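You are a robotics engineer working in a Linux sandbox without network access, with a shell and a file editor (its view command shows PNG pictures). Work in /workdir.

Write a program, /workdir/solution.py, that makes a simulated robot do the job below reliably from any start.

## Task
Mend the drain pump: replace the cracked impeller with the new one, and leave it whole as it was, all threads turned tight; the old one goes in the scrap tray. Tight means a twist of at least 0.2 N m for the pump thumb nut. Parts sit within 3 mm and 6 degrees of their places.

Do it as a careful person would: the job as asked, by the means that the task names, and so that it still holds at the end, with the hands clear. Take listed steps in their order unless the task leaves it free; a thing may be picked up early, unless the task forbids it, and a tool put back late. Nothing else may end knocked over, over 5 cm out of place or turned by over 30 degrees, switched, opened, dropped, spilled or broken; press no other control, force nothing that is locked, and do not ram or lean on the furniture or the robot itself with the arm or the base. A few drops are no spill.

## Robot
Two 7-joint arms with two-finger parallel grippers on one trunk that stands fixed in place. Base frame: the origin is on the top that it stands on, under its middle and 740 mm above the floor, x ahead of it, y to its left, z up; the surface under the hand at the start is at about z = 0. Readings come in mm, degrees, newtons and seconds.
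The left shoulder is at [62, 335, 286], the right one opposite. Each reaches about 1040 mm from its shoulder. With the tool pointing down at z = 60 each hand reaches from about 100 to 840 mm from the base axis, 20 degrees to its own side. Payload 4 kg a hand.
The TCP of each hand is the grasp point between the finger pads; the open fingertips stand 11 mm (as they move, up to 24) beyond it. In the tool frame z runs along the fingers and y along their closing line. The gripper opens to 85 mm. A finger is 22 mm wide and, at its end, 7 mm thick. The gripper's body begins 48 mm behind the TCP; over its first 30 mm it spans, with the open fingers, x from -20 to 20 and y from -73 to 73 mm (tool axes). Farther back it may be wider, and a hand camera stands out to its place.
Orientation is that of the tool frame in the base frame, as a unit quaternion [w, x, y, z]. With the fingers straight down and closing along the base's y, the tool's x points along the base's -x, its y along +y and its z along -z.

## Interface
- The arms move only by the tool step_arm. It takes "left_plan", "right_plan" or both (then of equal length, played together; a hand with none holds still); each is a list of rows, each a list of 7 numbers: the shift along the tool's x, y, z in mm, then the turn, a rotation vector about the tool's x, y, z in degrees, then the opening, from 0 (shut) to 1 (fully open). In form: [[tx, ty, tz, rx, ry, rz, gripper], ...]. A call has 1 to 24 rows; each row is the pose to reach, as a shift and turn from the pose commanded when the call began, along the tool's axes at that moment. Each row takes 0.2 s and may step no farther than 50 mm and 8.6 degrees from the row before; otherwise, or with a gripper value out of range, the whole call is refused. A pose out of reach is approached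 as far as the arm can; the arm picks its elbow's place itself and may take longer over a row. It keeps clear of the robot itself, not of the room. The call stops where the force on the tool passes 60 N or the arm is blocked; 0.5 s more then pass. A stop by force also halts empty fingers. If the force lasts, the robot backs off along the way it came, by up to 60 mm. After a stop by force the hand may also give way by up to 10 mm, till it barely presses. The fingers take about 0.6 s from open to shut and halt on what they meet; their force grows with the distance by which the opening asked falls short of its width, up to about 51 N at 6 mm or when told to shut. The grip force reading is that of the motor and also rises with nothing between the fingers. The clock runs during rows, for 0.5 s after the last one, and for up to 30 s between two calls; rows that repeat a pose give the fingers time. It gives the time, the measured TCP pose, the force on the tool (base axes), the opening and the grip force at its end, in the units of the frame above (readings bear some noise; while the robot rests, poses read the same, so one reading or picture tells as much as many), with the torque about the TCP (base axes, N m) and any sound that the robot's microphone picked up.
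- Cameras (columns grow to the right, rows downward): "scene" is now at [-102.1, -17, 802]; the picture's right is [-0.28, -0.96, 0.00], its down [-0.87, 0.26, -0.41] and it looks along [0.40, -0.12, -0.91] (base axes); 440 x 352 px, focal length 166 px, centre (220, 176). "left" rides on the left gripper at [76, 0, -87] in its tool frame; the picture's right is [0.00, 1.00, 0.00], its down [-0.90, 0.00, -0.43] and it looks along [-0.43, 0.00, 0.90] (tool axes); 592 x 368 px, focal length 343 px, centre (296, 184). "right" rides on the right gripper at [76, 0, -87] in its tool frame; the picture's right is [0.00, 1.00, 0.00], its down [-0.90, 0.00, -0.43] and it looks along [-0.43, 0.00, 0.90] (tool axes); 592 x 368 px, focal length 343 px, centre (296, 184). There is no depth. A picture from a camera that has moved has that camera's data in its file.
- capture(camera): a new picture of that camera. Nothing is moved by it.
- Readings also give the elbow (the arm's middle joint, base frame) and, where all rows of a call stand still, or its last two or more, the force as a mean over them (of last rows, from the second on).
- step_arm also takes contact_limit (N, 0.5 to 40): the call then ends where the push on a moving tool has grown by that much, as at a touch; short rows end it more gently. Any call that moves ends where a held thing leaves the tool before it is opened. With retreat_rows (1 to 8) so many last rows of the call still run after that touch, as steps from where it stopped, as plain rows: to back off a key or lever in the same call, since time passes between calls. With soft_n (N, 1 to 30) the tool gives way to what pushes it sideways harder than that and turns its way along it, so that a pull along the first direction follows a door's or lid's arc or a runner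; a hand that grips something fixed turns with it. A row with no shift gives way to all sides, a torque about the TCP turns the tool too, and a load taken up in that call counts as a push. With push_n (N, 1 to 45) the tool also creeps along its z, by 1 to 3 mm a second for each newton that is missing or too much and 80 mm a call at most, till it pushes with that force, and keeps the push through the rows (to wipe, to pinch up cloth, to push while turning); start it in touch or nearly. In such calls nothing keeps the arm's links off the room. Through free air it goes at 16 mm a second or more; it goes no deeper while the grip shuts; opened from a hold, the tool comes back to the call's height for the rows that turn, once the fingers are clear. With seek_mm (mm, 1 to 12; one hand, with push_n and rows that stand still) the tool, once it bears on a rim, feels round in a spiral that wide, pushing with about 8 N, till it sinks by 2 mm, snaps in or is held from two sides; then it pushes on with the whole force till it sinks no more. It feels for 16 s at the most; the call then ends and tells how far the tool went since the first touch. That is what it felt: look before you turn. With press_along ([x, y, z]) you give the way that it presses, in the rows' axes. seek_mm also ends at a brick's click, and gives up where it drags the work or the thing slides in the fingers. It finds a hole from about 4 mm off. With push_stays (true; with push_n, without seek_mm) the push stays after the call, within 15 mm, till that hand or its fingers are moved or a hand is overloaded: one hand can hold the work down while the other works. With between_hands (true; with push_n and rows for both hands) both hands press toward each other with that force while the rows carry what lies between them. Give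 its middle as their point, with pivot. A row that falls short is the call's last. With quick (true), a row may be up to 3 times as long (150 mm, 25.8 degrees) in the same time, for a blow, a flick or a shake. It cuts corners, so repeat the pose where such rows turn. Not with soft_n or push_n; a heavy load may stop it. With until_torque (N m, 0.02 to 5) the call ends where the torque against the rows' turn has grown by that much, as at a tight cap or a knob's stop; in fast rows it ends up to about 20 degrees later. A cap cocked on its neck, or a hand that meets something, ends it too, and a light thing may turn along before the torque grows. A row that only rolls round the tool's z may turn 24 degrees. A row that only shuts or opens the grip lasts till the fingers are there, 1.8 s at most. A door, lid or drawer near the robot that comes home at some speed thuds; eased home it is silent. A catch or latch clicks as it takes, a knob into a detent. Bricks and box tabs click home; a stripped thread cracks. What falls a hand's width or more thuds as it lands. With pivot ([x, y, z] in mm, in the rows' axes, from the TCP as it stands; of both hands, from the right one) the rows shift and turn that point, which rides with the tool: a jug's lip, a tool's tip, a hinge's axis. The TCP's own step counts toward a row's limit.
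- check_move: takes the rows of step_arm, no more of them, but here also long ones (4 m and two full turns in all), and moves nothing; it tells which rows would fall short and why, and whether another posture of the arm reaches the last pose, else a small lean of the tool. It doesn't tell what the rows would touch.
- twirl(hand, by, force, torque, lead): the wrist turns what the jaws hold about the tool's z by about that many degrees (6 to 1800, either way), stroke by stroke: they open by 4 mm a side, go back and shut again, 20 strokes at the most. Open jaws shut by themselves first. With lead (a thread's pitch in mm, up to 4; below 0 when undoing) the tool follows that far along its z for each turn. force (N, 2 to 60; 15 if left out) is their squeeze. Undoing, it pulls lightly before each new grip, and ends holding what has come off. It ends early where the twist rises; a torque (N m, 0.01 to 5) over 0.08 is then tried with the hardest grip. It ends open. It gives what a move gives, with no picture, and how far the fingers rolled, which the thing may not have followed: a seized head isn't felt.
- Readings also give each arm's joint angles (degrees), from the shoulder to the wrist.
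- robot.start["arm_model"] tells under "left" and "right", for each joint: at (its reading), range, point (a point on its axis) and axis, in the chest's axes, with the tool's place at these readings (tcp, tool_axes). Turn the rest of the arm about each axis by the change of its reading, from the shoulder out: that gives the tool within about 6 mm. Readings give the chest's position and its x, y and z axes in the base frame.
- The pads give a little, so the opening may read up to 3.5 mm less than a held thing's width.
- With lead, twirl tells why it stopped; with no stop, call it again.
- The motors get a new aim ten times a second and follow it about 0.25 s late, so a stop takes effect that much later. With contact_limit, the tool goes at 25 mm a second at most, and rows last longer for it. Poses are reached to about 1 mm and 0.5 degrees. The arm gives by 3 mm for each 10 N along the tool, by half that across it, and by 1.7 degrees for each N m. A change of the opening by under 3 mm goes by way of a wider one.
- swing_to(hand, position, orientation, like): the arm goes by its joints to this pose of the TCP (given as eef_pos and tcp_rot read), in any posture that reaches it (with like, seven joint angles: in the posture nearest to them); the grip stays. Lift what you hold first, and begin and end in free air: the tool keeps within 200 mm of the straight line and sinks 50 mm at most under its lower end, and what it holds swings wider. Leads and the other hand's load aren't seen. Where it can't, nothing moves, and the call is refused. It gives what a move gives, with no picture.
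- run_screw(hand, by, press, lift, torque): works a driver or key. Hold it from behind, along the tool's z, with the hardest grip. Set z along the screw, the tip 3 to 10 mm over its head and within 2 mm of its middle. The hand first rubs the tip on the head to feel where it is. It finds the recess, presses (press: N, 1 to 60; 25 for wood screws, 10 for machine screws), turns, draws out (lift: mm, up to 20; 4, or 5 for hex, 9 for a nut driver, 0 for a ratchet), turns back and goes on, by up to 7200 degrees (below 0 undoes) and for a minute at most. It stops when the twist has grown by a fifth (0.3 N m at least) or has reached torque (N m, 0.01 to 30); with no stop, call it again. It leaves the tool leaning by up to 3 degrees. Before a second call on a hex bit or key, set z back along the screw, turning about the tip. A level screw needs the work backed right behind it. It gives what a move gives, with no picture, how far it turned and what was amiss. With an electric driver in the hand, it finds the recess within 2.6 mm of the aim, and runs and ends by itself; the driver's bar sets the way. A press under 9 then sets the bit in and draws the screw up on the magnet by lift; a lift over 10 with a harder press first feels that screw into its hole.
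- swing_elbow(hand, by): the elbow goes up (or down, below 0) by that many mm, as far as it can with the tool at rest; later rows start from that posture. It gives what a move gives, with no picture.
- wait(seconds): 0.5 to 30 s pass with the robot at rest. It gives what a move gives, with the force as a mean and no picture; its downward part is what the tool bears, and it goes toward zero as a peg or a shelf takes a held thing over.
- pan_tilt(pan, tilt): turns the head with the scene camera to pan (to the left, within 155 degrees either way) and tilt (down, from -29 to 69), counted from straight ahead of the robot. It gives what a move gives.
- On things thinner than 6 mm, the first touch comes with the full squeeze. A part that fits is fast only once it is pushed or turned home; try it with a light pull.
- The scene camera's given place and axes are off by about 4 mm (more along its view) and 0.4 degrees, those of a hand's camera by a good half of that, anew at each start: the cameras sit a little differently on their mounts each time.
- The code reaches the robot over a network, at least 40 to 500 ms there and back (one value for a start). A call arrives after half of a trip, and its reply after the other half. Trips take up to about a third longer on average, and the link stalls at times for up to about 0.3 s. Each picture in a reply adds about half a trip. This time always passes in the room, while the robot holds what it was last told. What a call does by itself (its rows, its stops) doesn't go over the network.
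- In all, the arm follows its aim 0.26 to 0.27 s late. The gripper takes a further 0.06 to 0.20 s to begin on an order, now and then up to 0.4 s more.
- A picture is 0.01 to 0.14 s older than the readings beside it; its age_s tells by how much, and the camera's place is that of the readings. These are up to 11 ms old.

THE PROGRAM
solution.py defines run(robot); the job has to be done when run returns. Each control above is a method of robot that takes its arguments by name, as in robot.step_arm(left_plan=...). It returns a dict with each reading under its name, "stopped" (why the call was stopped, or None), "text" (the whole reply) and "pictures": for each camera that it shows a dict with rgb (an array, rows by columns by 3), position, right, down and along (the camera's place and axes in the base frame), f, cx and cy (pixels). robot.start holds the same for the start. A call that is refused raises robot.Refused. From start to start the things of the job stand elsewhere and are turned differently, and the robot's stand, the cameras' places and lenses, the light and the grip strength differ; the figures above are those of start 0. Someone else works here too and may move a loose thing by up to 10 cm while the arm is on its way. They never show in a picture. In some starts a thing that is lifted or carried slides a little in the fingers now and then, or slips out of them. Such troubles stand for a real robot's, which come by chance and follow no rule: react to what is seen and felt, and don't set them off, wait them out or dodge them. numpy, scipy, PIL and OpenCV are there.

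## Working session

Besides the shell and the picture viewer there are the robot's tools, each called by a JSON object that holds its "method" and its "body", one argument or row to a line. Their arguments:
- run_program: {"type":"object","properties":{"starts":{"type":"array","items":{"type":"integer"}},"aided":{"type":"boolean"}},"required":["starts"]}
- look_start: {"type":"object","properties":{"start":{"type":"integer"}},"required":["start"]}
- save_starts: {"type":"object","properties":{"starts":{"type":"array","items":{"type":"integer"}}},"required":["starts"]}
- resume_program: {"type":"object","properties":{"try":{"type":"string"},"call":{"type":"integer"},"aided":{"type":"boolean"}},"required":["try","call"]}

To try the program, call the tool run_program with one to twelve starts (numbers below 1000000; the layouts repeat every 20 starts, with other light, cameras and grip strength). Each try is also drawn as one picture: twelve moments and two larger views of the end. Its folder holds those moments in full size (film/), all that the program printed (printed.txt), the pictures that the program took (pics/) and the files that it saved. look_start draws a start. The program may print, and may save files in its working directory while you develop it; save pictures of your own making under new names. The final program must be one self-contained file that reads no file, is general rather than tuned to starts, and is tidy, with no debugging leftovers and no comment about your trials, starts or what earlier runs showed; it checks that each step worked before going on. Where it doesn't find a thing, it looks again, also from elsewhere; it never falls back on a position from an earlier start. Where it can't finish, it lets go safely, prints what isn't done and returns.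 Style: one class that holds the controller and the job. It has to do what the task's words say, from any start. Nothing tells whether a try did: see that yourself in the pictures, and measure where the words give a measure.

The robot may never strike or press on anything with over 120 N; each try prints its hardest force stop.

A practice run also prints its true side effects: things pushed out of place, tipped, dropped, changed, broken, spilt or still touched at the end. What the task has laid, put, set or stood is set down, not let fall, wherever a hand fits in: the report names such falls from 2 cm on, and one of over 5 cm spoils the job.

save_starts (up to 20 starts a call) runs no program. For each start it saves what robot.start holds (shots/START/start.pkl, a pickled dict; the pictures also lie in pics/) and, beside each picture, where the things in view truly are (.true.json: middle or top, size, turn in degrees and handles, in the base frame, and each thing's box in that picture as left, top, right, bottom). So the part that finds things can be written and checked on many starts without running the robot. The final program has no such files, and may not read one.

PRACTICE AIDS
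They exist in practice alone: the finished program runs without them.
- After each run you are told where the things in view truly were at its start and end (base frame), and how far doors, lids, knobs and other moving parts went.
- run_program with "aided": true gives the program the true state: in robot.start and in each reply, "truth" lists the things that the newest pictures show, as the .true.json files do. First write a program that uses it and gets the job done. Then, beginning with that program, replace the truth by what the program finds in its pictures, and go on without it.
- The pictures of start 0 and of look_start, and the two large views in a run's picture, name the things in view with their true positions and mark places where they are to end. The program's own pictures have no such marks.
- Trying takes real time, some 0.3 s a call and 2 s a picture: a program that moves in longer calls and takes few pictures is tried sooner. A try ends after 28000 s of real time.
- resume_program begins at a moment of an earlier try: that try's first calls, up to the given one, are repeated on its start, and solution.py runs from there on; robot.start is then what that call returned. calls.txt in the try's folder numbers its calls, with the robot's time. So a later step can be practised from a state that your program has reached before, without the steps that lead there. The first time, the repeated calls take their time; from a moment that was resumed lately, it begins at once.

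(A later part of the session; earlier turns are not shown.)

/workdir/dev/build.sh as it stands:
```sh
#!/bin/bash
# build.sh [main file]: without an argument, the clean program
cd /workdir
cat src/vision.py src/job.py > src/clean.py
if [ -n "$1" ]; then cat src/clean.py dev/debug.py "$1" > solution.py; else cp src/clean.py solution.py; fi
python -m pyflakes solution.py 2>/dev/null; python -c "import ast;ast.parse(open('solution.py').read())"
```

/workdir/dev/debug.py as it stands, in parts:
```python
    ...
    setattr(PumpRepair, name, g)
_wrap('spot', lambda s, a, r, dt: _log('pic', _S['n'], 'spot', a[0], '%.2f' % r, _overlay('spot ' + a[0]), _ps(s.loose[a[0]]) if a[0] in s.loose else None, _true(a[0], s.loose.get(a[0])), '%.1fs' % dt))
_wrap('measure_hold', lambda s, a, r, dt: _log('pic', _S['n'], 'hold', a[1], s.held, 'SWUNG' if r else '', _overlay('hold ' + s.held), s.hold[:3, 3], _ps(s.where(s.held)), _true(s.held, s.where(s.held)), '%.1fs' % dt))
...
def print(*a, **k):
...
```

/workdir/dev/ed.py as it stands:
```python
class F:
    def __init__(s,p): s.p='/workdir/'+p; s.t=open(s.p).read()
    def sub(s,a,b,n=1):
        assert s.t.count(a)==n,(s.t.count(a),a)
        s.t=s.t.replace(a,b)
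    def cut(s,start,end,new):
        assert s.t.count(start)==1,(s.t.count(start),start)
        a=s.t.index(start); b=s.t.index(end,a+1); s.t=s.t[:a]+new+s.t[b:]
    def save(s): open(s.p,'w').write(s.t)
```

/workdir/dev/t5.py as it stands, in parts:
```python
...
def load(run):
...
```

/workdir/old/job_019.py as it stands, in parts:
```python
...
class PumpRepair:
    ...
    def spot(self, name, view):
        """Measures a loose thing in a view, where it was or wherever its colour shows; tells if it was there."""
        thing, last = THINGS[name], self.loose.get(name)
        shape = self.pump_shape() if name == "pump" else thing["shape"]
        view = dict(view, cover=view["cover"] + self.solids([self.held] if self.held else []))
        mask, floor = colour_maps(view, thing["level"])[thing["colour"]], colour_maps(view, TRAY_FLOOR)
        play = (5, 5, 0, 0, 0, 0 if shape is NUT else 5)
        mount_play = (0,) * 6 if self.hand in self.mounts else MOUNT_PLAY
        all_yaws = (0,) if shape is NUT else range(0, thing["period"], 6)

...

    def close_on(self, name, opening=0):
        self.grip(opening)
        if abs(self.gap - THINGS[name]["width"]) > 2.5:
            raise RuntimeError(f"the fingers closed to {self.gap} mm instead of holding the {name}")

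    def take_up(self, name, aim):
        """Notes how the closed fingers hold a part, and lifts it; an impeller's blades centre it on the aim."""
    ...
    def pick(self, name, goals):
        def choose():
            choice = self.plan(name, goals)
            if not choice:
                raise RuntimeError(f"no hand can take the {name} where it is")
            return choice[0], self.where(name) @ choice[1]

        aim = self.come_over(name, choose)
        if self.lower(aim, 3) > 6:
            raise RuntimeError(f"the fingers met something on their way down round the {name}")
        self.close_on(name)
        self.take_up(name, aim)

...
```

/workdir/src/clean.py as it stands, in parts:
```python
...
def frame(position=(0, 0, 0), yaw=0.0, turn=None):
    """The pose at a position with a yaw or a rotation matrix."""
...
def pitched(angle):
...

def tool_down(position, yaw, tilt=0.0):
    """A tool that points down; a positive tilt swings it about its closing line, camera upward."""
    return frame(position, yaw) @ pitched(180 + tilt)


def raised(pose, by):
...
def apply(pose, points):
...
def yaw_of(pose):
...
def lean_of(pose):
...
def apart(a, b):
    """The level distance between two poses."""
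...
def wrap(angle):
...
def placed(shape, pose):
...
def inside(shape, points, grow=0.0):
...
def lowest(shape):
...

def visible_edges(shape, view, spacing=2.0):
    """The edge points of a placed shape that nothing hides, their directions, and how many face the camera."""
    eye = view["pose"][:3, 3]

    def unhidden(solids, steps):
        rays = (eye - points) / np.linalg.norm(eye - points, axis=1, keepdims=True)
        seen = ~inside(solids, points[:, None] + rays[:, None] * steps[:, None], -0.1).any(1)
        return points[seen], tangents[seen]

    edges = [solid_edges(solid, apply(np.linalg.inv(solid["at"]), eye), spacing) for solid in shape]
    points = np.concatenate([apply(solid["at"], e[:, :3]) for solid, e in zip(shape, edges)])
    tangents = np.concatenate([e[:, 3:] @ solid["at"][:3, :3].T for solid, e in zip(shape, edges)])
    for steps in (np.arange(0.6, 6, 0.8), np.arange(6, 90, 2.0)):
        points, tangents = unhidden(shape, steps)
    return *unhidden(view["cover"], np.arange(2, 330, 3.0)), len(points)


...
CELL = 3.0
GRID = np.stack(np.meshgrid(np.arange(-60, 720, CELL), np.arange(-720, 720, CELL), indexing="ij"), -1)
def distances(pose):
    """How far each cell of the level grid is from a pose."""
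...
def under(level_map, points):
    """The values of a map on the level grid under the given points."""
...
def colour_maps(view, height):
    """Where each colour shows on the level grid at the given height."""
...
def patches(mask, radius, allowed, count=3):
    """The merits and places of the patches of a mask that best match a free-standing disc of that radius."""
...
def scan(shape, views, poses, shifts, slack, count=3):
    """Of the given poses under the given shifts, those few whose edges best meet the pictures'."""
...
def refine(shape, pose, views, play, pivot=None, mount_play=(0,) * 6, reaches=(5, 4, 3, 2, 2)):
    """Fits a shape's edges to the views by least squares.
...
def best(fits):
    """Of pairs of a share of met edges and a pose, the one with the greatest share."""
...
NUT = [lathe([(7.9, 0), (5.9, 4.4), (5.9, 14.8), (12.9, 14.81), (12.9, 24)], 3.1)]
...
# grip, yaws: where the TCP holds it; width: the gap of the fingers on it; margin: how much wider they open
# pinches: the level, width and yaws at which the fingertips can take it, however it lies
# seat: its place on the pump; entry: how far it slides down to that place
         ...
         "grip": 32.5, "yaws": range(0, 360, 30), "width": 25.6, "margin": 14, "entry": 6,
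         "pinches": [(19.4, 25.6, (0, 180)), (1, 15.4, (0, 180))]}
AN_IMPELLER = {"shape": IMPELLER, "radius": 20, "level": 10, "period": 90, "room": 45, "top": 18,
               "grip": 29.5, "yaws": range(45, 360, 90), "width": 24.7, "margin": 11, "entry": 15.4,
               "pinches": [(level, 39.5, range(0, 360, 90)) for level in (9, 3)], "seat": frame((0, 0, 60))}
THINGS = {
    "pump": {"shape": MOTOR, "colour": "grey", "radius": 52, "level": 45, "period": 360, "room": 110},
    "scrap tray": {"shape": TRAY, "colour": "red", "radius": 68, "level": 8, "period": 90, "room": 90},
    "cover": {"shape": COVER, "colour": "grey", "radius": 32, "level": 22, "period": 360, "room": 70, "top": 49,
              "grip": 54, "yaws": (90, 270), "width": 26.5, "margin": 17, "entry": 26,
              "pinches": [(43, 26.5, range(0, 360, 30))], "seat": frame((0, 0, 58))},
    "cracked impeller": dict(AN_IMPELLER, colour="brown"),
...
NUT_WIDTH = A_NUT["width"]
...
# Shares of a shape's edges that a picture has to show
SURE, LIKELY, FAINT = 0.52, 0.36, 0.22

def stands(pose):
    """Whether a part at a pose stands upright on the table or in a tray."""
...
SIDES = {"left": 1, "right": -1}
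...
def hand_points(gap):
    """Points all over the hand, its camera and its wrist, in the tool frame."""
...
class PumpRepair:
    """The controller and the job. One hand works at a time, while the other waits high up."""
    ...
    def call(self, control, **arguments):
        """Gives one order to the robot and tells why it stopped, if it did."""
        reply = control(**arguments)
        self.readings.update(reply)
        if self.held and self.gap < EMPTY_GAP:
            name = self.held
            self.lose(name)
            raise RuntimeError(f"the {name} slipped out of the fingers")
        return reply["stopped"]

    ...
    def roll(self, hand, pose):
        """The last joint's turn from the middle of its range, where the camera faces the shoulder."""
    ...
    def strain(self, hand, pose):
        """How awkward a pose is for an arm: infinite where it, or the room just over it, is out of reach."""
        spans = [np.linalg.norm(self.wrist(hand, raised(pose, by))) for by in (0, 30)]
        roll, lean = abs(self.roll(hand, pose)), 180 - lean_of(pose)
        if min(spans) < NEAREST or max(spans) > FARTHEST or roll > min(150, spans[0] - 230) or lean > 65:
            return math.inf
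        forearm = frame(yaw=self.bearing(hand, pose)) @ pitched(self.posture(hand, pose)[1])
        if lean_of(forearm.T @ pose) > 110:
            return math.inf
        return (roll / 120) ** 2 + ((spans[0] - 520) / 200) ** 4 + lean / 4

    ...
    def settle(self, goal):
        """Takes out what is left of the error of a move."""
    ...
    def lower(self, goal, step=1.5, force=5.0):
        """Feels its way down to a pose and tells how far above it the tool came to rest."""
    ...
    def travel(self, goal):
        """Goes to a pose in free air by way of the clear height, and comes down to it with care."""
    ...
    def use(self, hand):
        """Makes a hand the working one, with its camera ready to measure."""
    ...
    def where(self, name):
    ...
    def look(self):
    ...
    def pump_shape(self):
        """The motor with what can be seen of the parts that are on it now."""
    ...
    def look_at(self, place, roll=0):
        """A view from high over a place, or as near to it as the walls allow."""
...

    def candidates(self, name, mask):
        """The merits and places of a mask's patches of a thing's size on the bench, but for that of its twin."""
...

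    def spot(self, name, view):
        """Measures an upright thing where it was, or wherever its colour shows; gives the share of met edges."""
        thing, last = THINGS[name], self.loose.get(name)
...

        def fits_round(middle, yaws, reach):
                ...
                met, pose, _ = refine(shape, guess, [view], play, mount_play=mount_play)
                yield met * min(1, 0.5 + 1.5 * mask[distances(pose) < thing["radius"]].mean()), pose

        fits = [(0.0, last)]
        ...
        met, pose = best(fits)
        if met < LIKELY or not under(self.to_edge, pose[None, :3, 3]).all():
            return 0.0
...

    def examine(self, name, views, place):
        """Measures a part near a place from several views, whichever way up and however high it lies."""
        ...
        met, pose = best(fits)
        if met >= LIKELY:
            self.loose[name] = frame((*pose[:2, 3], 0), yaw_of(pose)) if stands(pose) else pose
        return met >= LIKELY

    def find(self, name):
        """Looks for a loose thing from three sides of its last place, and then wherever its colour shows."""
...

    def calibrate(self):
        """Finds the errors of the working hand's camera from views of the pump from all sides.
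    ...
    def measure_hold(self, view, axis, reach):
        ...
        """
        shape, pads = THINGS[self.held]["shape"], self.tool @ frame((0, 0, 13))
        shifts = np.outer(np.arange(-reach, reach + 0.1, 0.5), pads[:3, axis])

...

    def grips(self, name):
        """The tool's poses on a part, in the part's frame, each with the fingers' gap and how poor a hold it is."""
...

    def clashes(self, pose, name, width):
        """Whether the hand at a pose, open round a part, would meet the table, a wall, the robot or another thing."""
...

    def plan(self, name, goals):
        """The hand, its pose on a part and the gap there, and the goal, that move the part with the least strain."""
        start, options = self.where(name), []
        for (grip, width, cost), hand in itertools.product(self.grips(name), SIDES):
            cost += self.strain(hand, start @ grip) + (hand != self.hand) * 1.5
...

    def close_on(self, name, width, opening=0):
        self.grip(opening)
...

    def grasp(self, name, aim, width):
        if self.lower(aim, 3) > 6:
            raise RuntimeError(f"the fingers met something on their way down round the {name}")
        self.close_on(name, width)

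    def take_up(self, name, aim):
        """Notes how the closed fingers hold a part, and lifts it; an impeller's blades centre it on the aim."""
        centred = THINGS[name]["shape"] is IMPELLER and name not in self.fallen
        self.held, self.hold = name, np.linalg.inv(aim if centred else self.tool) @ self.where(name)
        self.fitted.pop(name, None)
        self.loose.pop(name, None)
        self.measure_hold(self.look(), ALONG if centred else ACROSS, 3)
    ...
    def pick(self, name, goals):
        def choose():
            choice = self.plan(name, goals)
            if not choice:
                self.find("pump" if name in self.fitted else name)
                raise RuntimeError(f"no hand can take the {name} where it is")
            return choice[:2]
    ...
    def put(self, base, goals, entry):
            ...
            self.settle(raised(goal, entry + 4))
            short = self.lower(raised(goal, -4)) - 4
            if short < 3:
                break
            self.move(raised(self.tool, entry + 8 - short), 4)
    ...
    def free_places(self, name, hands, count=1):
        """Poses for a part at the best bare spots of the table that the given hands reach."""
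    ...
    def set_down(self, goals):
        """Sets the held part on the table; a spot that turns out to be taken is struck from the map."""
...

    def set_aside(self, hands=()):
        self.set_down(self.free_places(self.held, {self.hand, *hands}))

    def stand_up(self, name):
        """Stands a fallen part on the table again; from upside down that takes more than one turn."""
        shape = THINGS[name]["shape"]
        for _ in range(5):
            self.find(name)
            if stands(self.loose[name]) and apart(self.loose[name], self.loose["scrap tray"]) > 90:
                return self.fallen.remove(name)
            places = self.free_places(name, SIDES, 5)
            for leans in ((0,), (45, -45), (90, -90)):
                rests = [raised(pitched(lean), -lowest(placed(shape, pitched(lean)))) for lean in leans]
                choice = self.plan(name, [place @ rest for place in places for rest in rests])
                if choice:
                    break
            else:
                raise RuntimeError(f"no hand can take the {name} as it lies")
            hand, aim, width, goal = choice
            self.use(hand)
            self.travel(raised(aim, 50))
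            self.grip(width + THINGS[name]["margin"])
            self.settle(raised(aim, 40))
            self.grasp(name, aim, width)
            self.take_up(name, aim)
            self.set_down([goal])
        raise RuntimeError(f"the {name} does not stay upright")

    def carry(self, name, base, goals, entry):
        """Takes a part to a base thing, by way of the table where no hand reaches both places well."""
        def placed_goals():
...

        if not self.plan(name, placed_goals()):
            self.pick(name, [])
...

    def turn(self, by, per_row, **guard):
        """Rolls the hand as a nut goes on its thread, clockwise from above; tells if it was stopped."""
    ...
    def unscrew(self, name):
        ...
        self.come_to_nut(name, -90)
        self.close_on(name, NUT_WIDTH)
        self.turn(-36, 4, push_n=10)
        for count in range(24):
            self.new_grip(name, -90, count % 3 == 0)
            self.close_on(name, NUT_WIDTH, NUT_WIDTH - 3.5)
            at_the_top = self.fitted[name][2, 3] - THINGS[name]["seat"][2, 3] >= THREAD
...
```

```bash
cd /workdir/dev; python - <<'E'
from ed import F
v=F('src/vision.py')
v.sub('''def visible_edges(shape''','''def resting(shape, pose):
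    """The pose, lowered or raised until the shape touches the table."""
    return raised(pose, -lowest(placed(shape, pose)))


def visible_edges(shape''')
v.save()
j=F('src/job.py')
j.sub("# pinches: the level, width and yaws at which the fingertips can take it, however it lies","# pinches: levels and widths at which the fingertips can take it, however it lies; steady: the lean it recovers from")
j.sub('''"pinches": [(19.4, 25.6, (0, 180)), (1, 15.4, (0, 180))]}''','''"pinches": [(19.4, 25.6), (1, 15.4)], "steady": 5}''')
j.sub('''"pinches": [(level, 39.5, range(0, 360, 90)) for level in (9, 3)], "seat"''','''"pinches": [(1.5, 39.5)], "steady": 55, "seat"''')
j.sub('''"pinches": [(43, 26.5, range(0, 360, 30))], "seat"''','''"pinches": [(43, 26.5)], "steady": 20, "seat"''')
j.sub("or lean > 65:","or lean > 72:")
j.sub("** 4 + lean / 4","** 4 + lean / 4 + (lean / 45) ** 4")
j.cut('    def candidates(','    def spot(','''    def twins(self, name):
        """The poses of the other known things of the same shape."""
        return [self.where(other) for other in {*self.loose, *self.fitted} - {name}
                if THINGS[other]["shape"] is THINGS[name]["shape"]]

    def plausible(self, name, pose):
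        """Whether a thing could be at a pose: not in the table, not beyond its edge, not where its twin is."""
        thing = THINGS[name]
        middle, *others = (apply(p, (0, 0, thing["level"])) for p in (pose, *self.twins(name)))
        return (lowest(placed(thing["shape"], pose)) > -3 and under(self.to_edge, middle[None]).all()
                and all(math.dist(middle, other) > thing["radius"] for other in others))

    def candidates(self, name, mask):
        """The merits and places of a mask's patches of a thing's size on the bench, but for that of its twin."""
        radius = THINGS[name]["radius"]
        for twin in self.twins(name):
            mask = mask * (distances(twin) > radius + CELL)
        return list(patches(mask, radius, self.bench))

''')
j.sub('''; gives the share of met edges."""''','''; tells if it was there."""''')
j.sub('''                yield met * min(1, 0.5 + 1.5 * mask[distances(pose) < thing["radius"]].mean()), pose
''','''                if self.plausible(name, pose):
                    yield met * min(1, 0.5 + 1.5 * mask[distances(pose) < thing["radius"]].mean()), pose
''')
j.cut('''        if met < LIKELY or not under(''','    def examine(','''        if met >= LIKELY:
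            self.loose[name] = pose
        return met >= LIKELY

''')
j.cut('    def examine(','    def calibrate(','''    def likely_middles(self, name, views, place):
        """Points where a part may lie: where several views agree on its colour, and at the place itself."""
        thing, found = THINGS[name], []
        for level in range(10, 110, 15):
            votes = np.mean([colour_maps(view, level)[thing["colour"]] for view in views], 0)
            for merit, patch in self.candidates(name, votes ** 2 * (distances(place) < 200)):
                found.append((merit, raised(patch, level)))
        middles = [middle for _, middle in sorted(found, key=lambda item: -item[0])]
        middles = [middle for k, middle in enumerate(middles) if all(apart(middle, m) > 25 for m in middles[:k])]
        on_the_pump = apart(place, self.loose["pump"]) < 45
        return middles[:2] + [frame((*place[:2, 3], thing["top"] / 2 + 70 * on_the_pump))]

    def examine(self, name, views, place):
        """Measures a part near a place from several views, however it lies; tells if it was there."""
        thing, shape = THINGS[name], THINGS[name]["shape"]
        middles, from_middle = self.likely_middles(name, views, place), frame((0, 0, -thing["top"] / 2))
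        views = [dict(view, cover=view["cover"] + placed(self.pump_shape(), self.loose["pump"])) for view in views]
        steps = 3 * np.arange(-(thing["radius"] // 4), thing["radius"] // 4 + 1)
        shifts = np.array(list(itertools.product(steps, steps, range(-12, 13, 4))))
        spins, play = ((0,), (9, 9, 9, 9, 9, 0)) if shape is NUT else (range(0, thing["period"], 15), (9,) * 6)
        fits = []
        for leans, middle in itertools.product(((0, 180), (90, 135), (22, 45), (68, 112, 158)), middles):
            poses = [middle @ turn @ frame(yaw=spin) @ from_middle for turn in leaning(leans) for spin in spins]
            for pose in scan(shape, views, poses, shifts, 3, 4):
                for reaches in ((8, 7, 6, 5, 4), (4, 3, 2, 2)):
                    met, pose, _ = refine(shape, pose, views, play, pose @ np.linalg.inv(from_middle), reaches=reaches)
                fits.append((met * self.plausible(name, pose), pose))
            if best(fits)[0] > CERTAIN:
                break
        met, pose = best(fits)
        if met >= LIKELY:
            self.loose[name] = frame((*pose[:2, 3], 0), yaw_of(pose)) if stands(pose) else pose
        return met >= LIKELY

    def find(self, name):
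        """Looks for a loose thing from three sides of its last place, and then wherever its colour shows."""
        thing = THINGS[name]

        def places():
            if name in self.loose:
                yield self.loose[name]
            for y in (0, 280, -280):
                mask = colour_maps(self.look_at(frame((270, y, 0))), thing["level"])[thing["colour"]]
                yield from (place for _, place in self.candidates(name, mask)[:2])

        for place in places():
            views = (self.look_at(place, roll) for roll in (0, 80, -80))
            if self.examine(name, list(views), place) if "grip" in thing else any(self.spot(name, v) for v in views):
                return
        raise RuntimeError(f"the {name} is nowhere to be seen")

    def sight(self, name, view=None):
        """Brings what is known of a thing's place up to date; tells whether it was seen from where the hand is.

        A part that has been moved may also have been upset, so it gets a closer look.
        """
        name = "pump" if name in self.fitted else name
        before = self.loose[name]
        if self.spot(name, view or self.look()) and ("grip" not in THINGS[name] or apart(before, self.loose[name]) < 15):
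            return True
        self.find(name)
        if not stands(self.loose[name]):
            self.fallen.add(name)
            raise RuntimeError(f"the {name} has fallen over")
        return False

''')
j.sub("SURE, LIKELY, FAINT = 0.52, 0.36, 0.22","CERTAIN, SURE, LIKELY, FAINT = 0.62, 0.52, 0.36, 0.22")
j.cut('    def grips(','    def clashes(','''    def grips(self, name, goals):
        """Ways to hold an upright part: the tool's pose in the part's frame, the gap, a cost and the goals."""
        thing = THINGS[name]
        for yaw, tilt in itertools.product(thing["yaws"], range(-30, 31, 10)):
            between_tips = (0, 0, thing["grip"] - 19 + 11 * abs(math.sin(math.radians(tilt))))
            yield tool_down(between_tips, yaw, tilt) @ frame((0, 0, -19)), thing["width"], 0, goals

    def pinches(self, name):
        """The same for a fallen part, which the tool rights by tilting one way to take it and the other to let go."""
        thing, pose = THINGS[name], self.loose[name]
        places = self.free_places(name, SIDES, 5)
        for yaw in math.degrees(math.atan2(pose[2, 1], pose[2, 0])) + np.arange(0, 360, 45):
            along, aslant, up = (pose @ frame(yaw=yaw))[2, :3]
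            if abs(aslant) > 0.25:
                continue
            for (rank, (level, width)), world_tilt, depth in itertools.product(
                    enumerate(thing["pinches"]), (-45, -35, -20, 0, 20, 35, 45, 60, 70), (14, 18, 21)):
                tilt = wrap(world_tilt + math.degrees(math.atan2(along, up)) - 12) + 12
                grip = tool_down((0, 0, level), yaw, tilt) @ frame((0, 0, -depth))
                if inside(thing["shape"], apply(grip, hand_points(width + 3))).any():
                    continue
                for lean in {np.clip(tilt, *limits) - tilt for limits in ((-45, 70), (-40, 55), (-30, 40))}:
                    rest = resting(thing["shape"], pitched(lean) @ frame(yaw=-yaw))
                    cost = 4 * rank + depth / 2 + abs(lean) / 3 + 2 * max(abs(lean) - thing["steady"], 0)
                    yield grip, width, cost, [place @ rest for place in places]

''')
j.sub('''    def plan(self, name, goals):
        """The hand, its pose on a part and the gap there, and the goal, that move the part with the least strain."""''','''    def plan(self, name, ways):
        """The easiest of the ways to move a part, as the hand, its pose on the part, the gap and the goal."""''')
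j.sub("for (grip, width, cost), hand in itertools.product(self.grips(name), SIDES):","for (grip, width, cost, goals), hand in itertools.product(ways, SIDES):")
j.sub("choice = self.plan(name, goals)","choice = self.plan(name, self.grips(name, goals))")
j.sub("if not self.plan(name, placed_goals()):","if not self.plan(name, self.grips(name, placed_goals())):")
j.sub('''                self.find("pump" if name in self.fitted else name)
                raise RuntimeError(f"no hand can take the {name} where it is")''','''                self.sight(name, self.look_at(self.where(name)))
                raise RuntimeError(f"no hand can take the {name} where it is")''')
j.cut('    def close_on(','    def take_up(','''    def grasp(self, name, aim, width):
        """Lowers the open fingers round a part and closes them; a loose part that they miss may be upset."""
        if self.lower(aim, 3) < 6:
            self.grip(0)
            if abs(self.gap - width) <= 2.5:
                return
        if name in self.loose:
            self.fallen.add(name)
        raise RuntimeError(f"the fingers did not get hold of the {name}")

''')
j.sub('''        shape, pads = THINGS[self.held]["shape"], self.tool @ frame((0, 0, 13))
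''','''        if self.held in self.fallen:
            return False
        shape, pads = THINGS[self.held]["shape"], self.tool @ frame((0, 0, 13))
''')
j.sub('''            short = self.lower(raised(goal, -4)) - 4
            if short < 3:
''','''            short = self.lower(raised(goal, -2 * play)) - 2 * play
            if short < play:
''')
j.sub('''        name = self.held

        def aim():''','''        name, play = self.held, 3 if base == "pump" else 6

        def aim():''')
j.cut('    def set_aside(','    def carry(','''    def set_aside(self, hands=()):
        """Stands the held part on the table or, if it is only pinched, lays it there as it is."""
        name, rest = self.held, np.eye(4)
        if name in self.fallen:
            rest = resting(THINGS[name]["shape"], frame(turn=self.where(name)[:3, :3]))
        self.set_down([place @ rest for place in self.free_places(name, {self.hand, *hands})])

    def stand_up(self, name):
        """Stands a fallen part on the table again; from upside down that may take more than one turn."""
        for _ in range(5):
            self.find(name)
            if stands(self.loose[name]) and apart(self.loose[name], self.loose["scrap tray"]) > 90:
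                return self.fallen.remove(name)
            choice = self.plan(name, self.pinches(name))
            if not choice:
                raise RuntimeError(f"no hand can take the {name} as it lies")
            hand, aim, width, goal = choice
            self.use(hand)
            self.travel(raised(aim, 50))
            self.grip(width + THINGS[name]["margin"])
            self.settle(raised(aim, 40))
            self.grasp(name, aim, width)
            self.take_up(name, aim)
            self.set_down([goal])
        raise RuntimeError(f"the {name} does not stay upright")

''')
j.sub('''    def turn(self, by, per_row''','''    def close_on(self, name, opening=0):
        self.grip(opening)
        if abs(self.gap - NUT_WIDTH) > 2.5:
            raise RuntimeError(f"the fingers closed to {self.gap} mm instead of holding the {name}")

    def turn(self, by, per_row''')
j.sub("self.close_on(name, NUT_WIDTH, NUT_WIDTH - 3.5)","self.close_on(name, NUT_WIDTH - 3.5)",2)
j.sub("self.close_on(name, NUT_WIDTH)\n","self.close_on(name)\n",3)
j.save()
v=F('src/vision.py')
v.sub('''def tool_down(position''','''def leaning(leans):
    """Turns that lean a thing by each of the given angles, toward all sides."""
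    return [frame(yaw=side) @ pitched(lean) for lean in leans
            for side in np.linspace(0, 360, max(1, round(16 * math.sin(math.radians(lean)))), endpoint=False)]


def tool_down(position''')
v.save()
d=F('dev/debug.py'); d.sub("'%.2f' % r,","r,"); d.save()
E
./build.sh; cat > t11.py <<'E'
import sys; sys.path.insert(0,'/workdir/src')
from clean import *
import clean,pickle,glob,time
np.set_printoptions(precision=1,suppress=True,linewidth=200)
N={'cover':'pump cover','first nut':'pump thumb nut','second nut':'pump thumb nut'}
b0=clean.best
def bb(f):
    global LAST; LAST=list(f); return b0(LAST)
clean.best=bb
def case(f):
    name,views,place,d,truth=pickle.load(open(f,'rb'))
    for v in views: v['rgb']=v['rgb'].astype(np.float32); v['tone']=16*np.sqrt(v['rgb']+8)
    j=PumpRepair.__new__(PumpRepair); j.__dict__.update(d); j.free=np.full(GRID.shape[:2],200.)
    return j,name,views,place,truth
def test(f,rename=None,plan=True):
    j,name,views,place,truth=case(f)
    if rename: name=rename; j.fallen.add(name)
    t=time.time(); ok=j.examine(name,views,place); p=j.loose[name]
    c=apply(p,(0,0,THINGS[name]['top']/2))
    tr=min(truth[N.get(name,name)],key=lambda x:math.dist(x['centre'],c))
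    print(f[-24:],name,ok,c,'lean %.0f'%lean_of(p),'TRUE',tr['centre'],tr['tilt'],np.array([(m*100,lean_of(q)) for m,q in sorted(LAST,key=lambda x:-x[0])[:5]]).astype(int).tolist(),len(LAST),'%.1fs'%(time.time()-t))
    if plan and ok and not stands(p):
        t=time.time(); r=j.plan(name,j.pinches(name))
        if r:
            h,aim,w,goal=r; rel=goal@np.linalg.inv(p)@aim
            tl=lambda T:math.degrees(math.atan2(T[2,0],-T[2,2]))
            print('     plan',h,aim[:3,3],'tilt %.0f roll %.0f'%(tl(aim),j.roll(h,aim)),w,'->',rel[:3,3],'tilt %.0f roll %.0f lean %.0f'%(tl(rel),j.roll(h,rel),lean_of(goal)),'%.1fs'%(time.time()-t))
        else: print('     no plan')
    return j
if __name__=='__main__':
    from multiprocessing import Pool
    def go(a): test(*a); sys.stdout.flush()
    fs=[(f,) for r in sys.argv[1:] for f in sorted(glob.glob(f'/workdir/runs/{r}/examine_*.pkl'))]
    with Pool(3) as p: p.map(go,fs,1)
E
nproc; OMP_NUM_THREADS=1 python t11.py 021_start4
```

```text
2
1_start4/examine_021.pkl new impeller True [265.7 100.6   9. ] lean 0 TRUE [266.0, 100.0, 9.0] 0 [[72, 1], [0, 175], [0, 175], [0, 174]] 4 1.6s
1_start4/examine_009.pkl first nut True [294.4 -17.7  15.7] lean 178 TRUE [294.0, -18.0, 12.0] 180 [[69, 177], [41, 170], [39, 5], [0, 9]] 4 1.7s
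     plan left [283.6 -22.2  43.9] tilt -35 roll -75 15.4 -> [ 385.  -198.9   24.4] tilt 55 roll 46 lean 88 6.5s
1_start4/examine_054.pkl cracked impeller True [322.6  -8.5  16.3] lean 130 TRUE [322.0, -9.0, 15.0] 131 [[69, 129], [68, 129], [63, 134], [63, 134], [30, 160]] 16 15.7s
     plan left [320.7 -12.2  31. ] tilt -45 roll -44 39.5 -> [ 371.1 -161.    25.8] tilt 40 roll 41 lean 45 1.4s
1_start4/examine_057.pkl cracked impeller True [322.5  -8.6  17.3] lean 129 TRUE [322.0, -9.0, 15.0] 131 [[72, 129], [61, 134], [61, 134], [59, 132], [33, 158]] 16 12.7s
     plan left [320.6 -12.2  31.9] tilt -45 roll -44 39.5 -> [ 371.1 -161.    25.8] tilt 40 roll 41 lean 44 1.4s
1_start4/examine_051.pkl cracked impeller True [322.7  -8.6  17.2] lean 129 TRUE [322.0, -9.0, 15.0] 131 [[73, 129], [73, 129], [72, 129], [70, 129], [37, 167]] 20 24.1s
     plan left [320.7 -12.2  31.8] tilt -45 roll -44 39.5 -> [ 371.1 -161.    25.8] tilt 40 roll 41 lean 44 1.4s
1_start4/examine_069.pkl cracked impeller True [ 409.9 -276.8   10.1] lean 179 TRUE [410.0, -277.0, 9.0] 180 [[91, 178], [89, 176], [88, 177], [87, 176]] 4 2.5s
     plan left [ 399.3 -268.9   22.4] tilt 70 roll 41 39.5 -> [220.3  13.6  28.8] tilt -45 roll 2 lean 66 4.0s
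1_start4/examine_060.pkl cracked impeller True [322.6  -8.5  17.4] lean 129 TRUE [322.0, -9.0, 15.0] 131 [[74, 129], [73, 129], [62, 134], [61, 134], [32, 176]] 16 13.9s
     plan left [320.7 -12.1  32. ] tilt -45 roll -44 39.5 -> [ 371.1 -161.    25.8] tilt 40 roll 41 lean 44 0.9s
1_start4/examine_063.pkl cracked impeller True [322.4  -9.   15.8] lean 134 TRUE [322.0, -9.0, 15.0] 131 [[64, 134], [63, 134], [63, 133], [60, 131], [42, 176]] 16 11.9s
     plan left [320.3 -13.   30.9] tilt -45 roll -44 39.5 -> [ 371.2 -161.1   26.8] tilt 40 roll 41 lean 49 1.9s
1_start4/examine_074.pkl cracked impeller True [397.  -41.1  13.1] lean 139 TRUE [397.0, -41.0, 14.0] 139 [[63, 138], [63, 138], [33, 168], [29, 175], [23, 174]] 16 9.8s
     plan right [384.5 -32.3  33.5] tilt 35 roll -100 39.5 -> [377.9 168.8  33.8] tilt 40 roll -39 lean 134 1.0s
1_start4/examine_080.pkl cover True [321.6  82.1  24.5] lean 0 TRUE [337.0, 78.0, 24.0] 0 [[68, 0], [63, 0], [0, 178], [0, 177]] 4 11.1s
```

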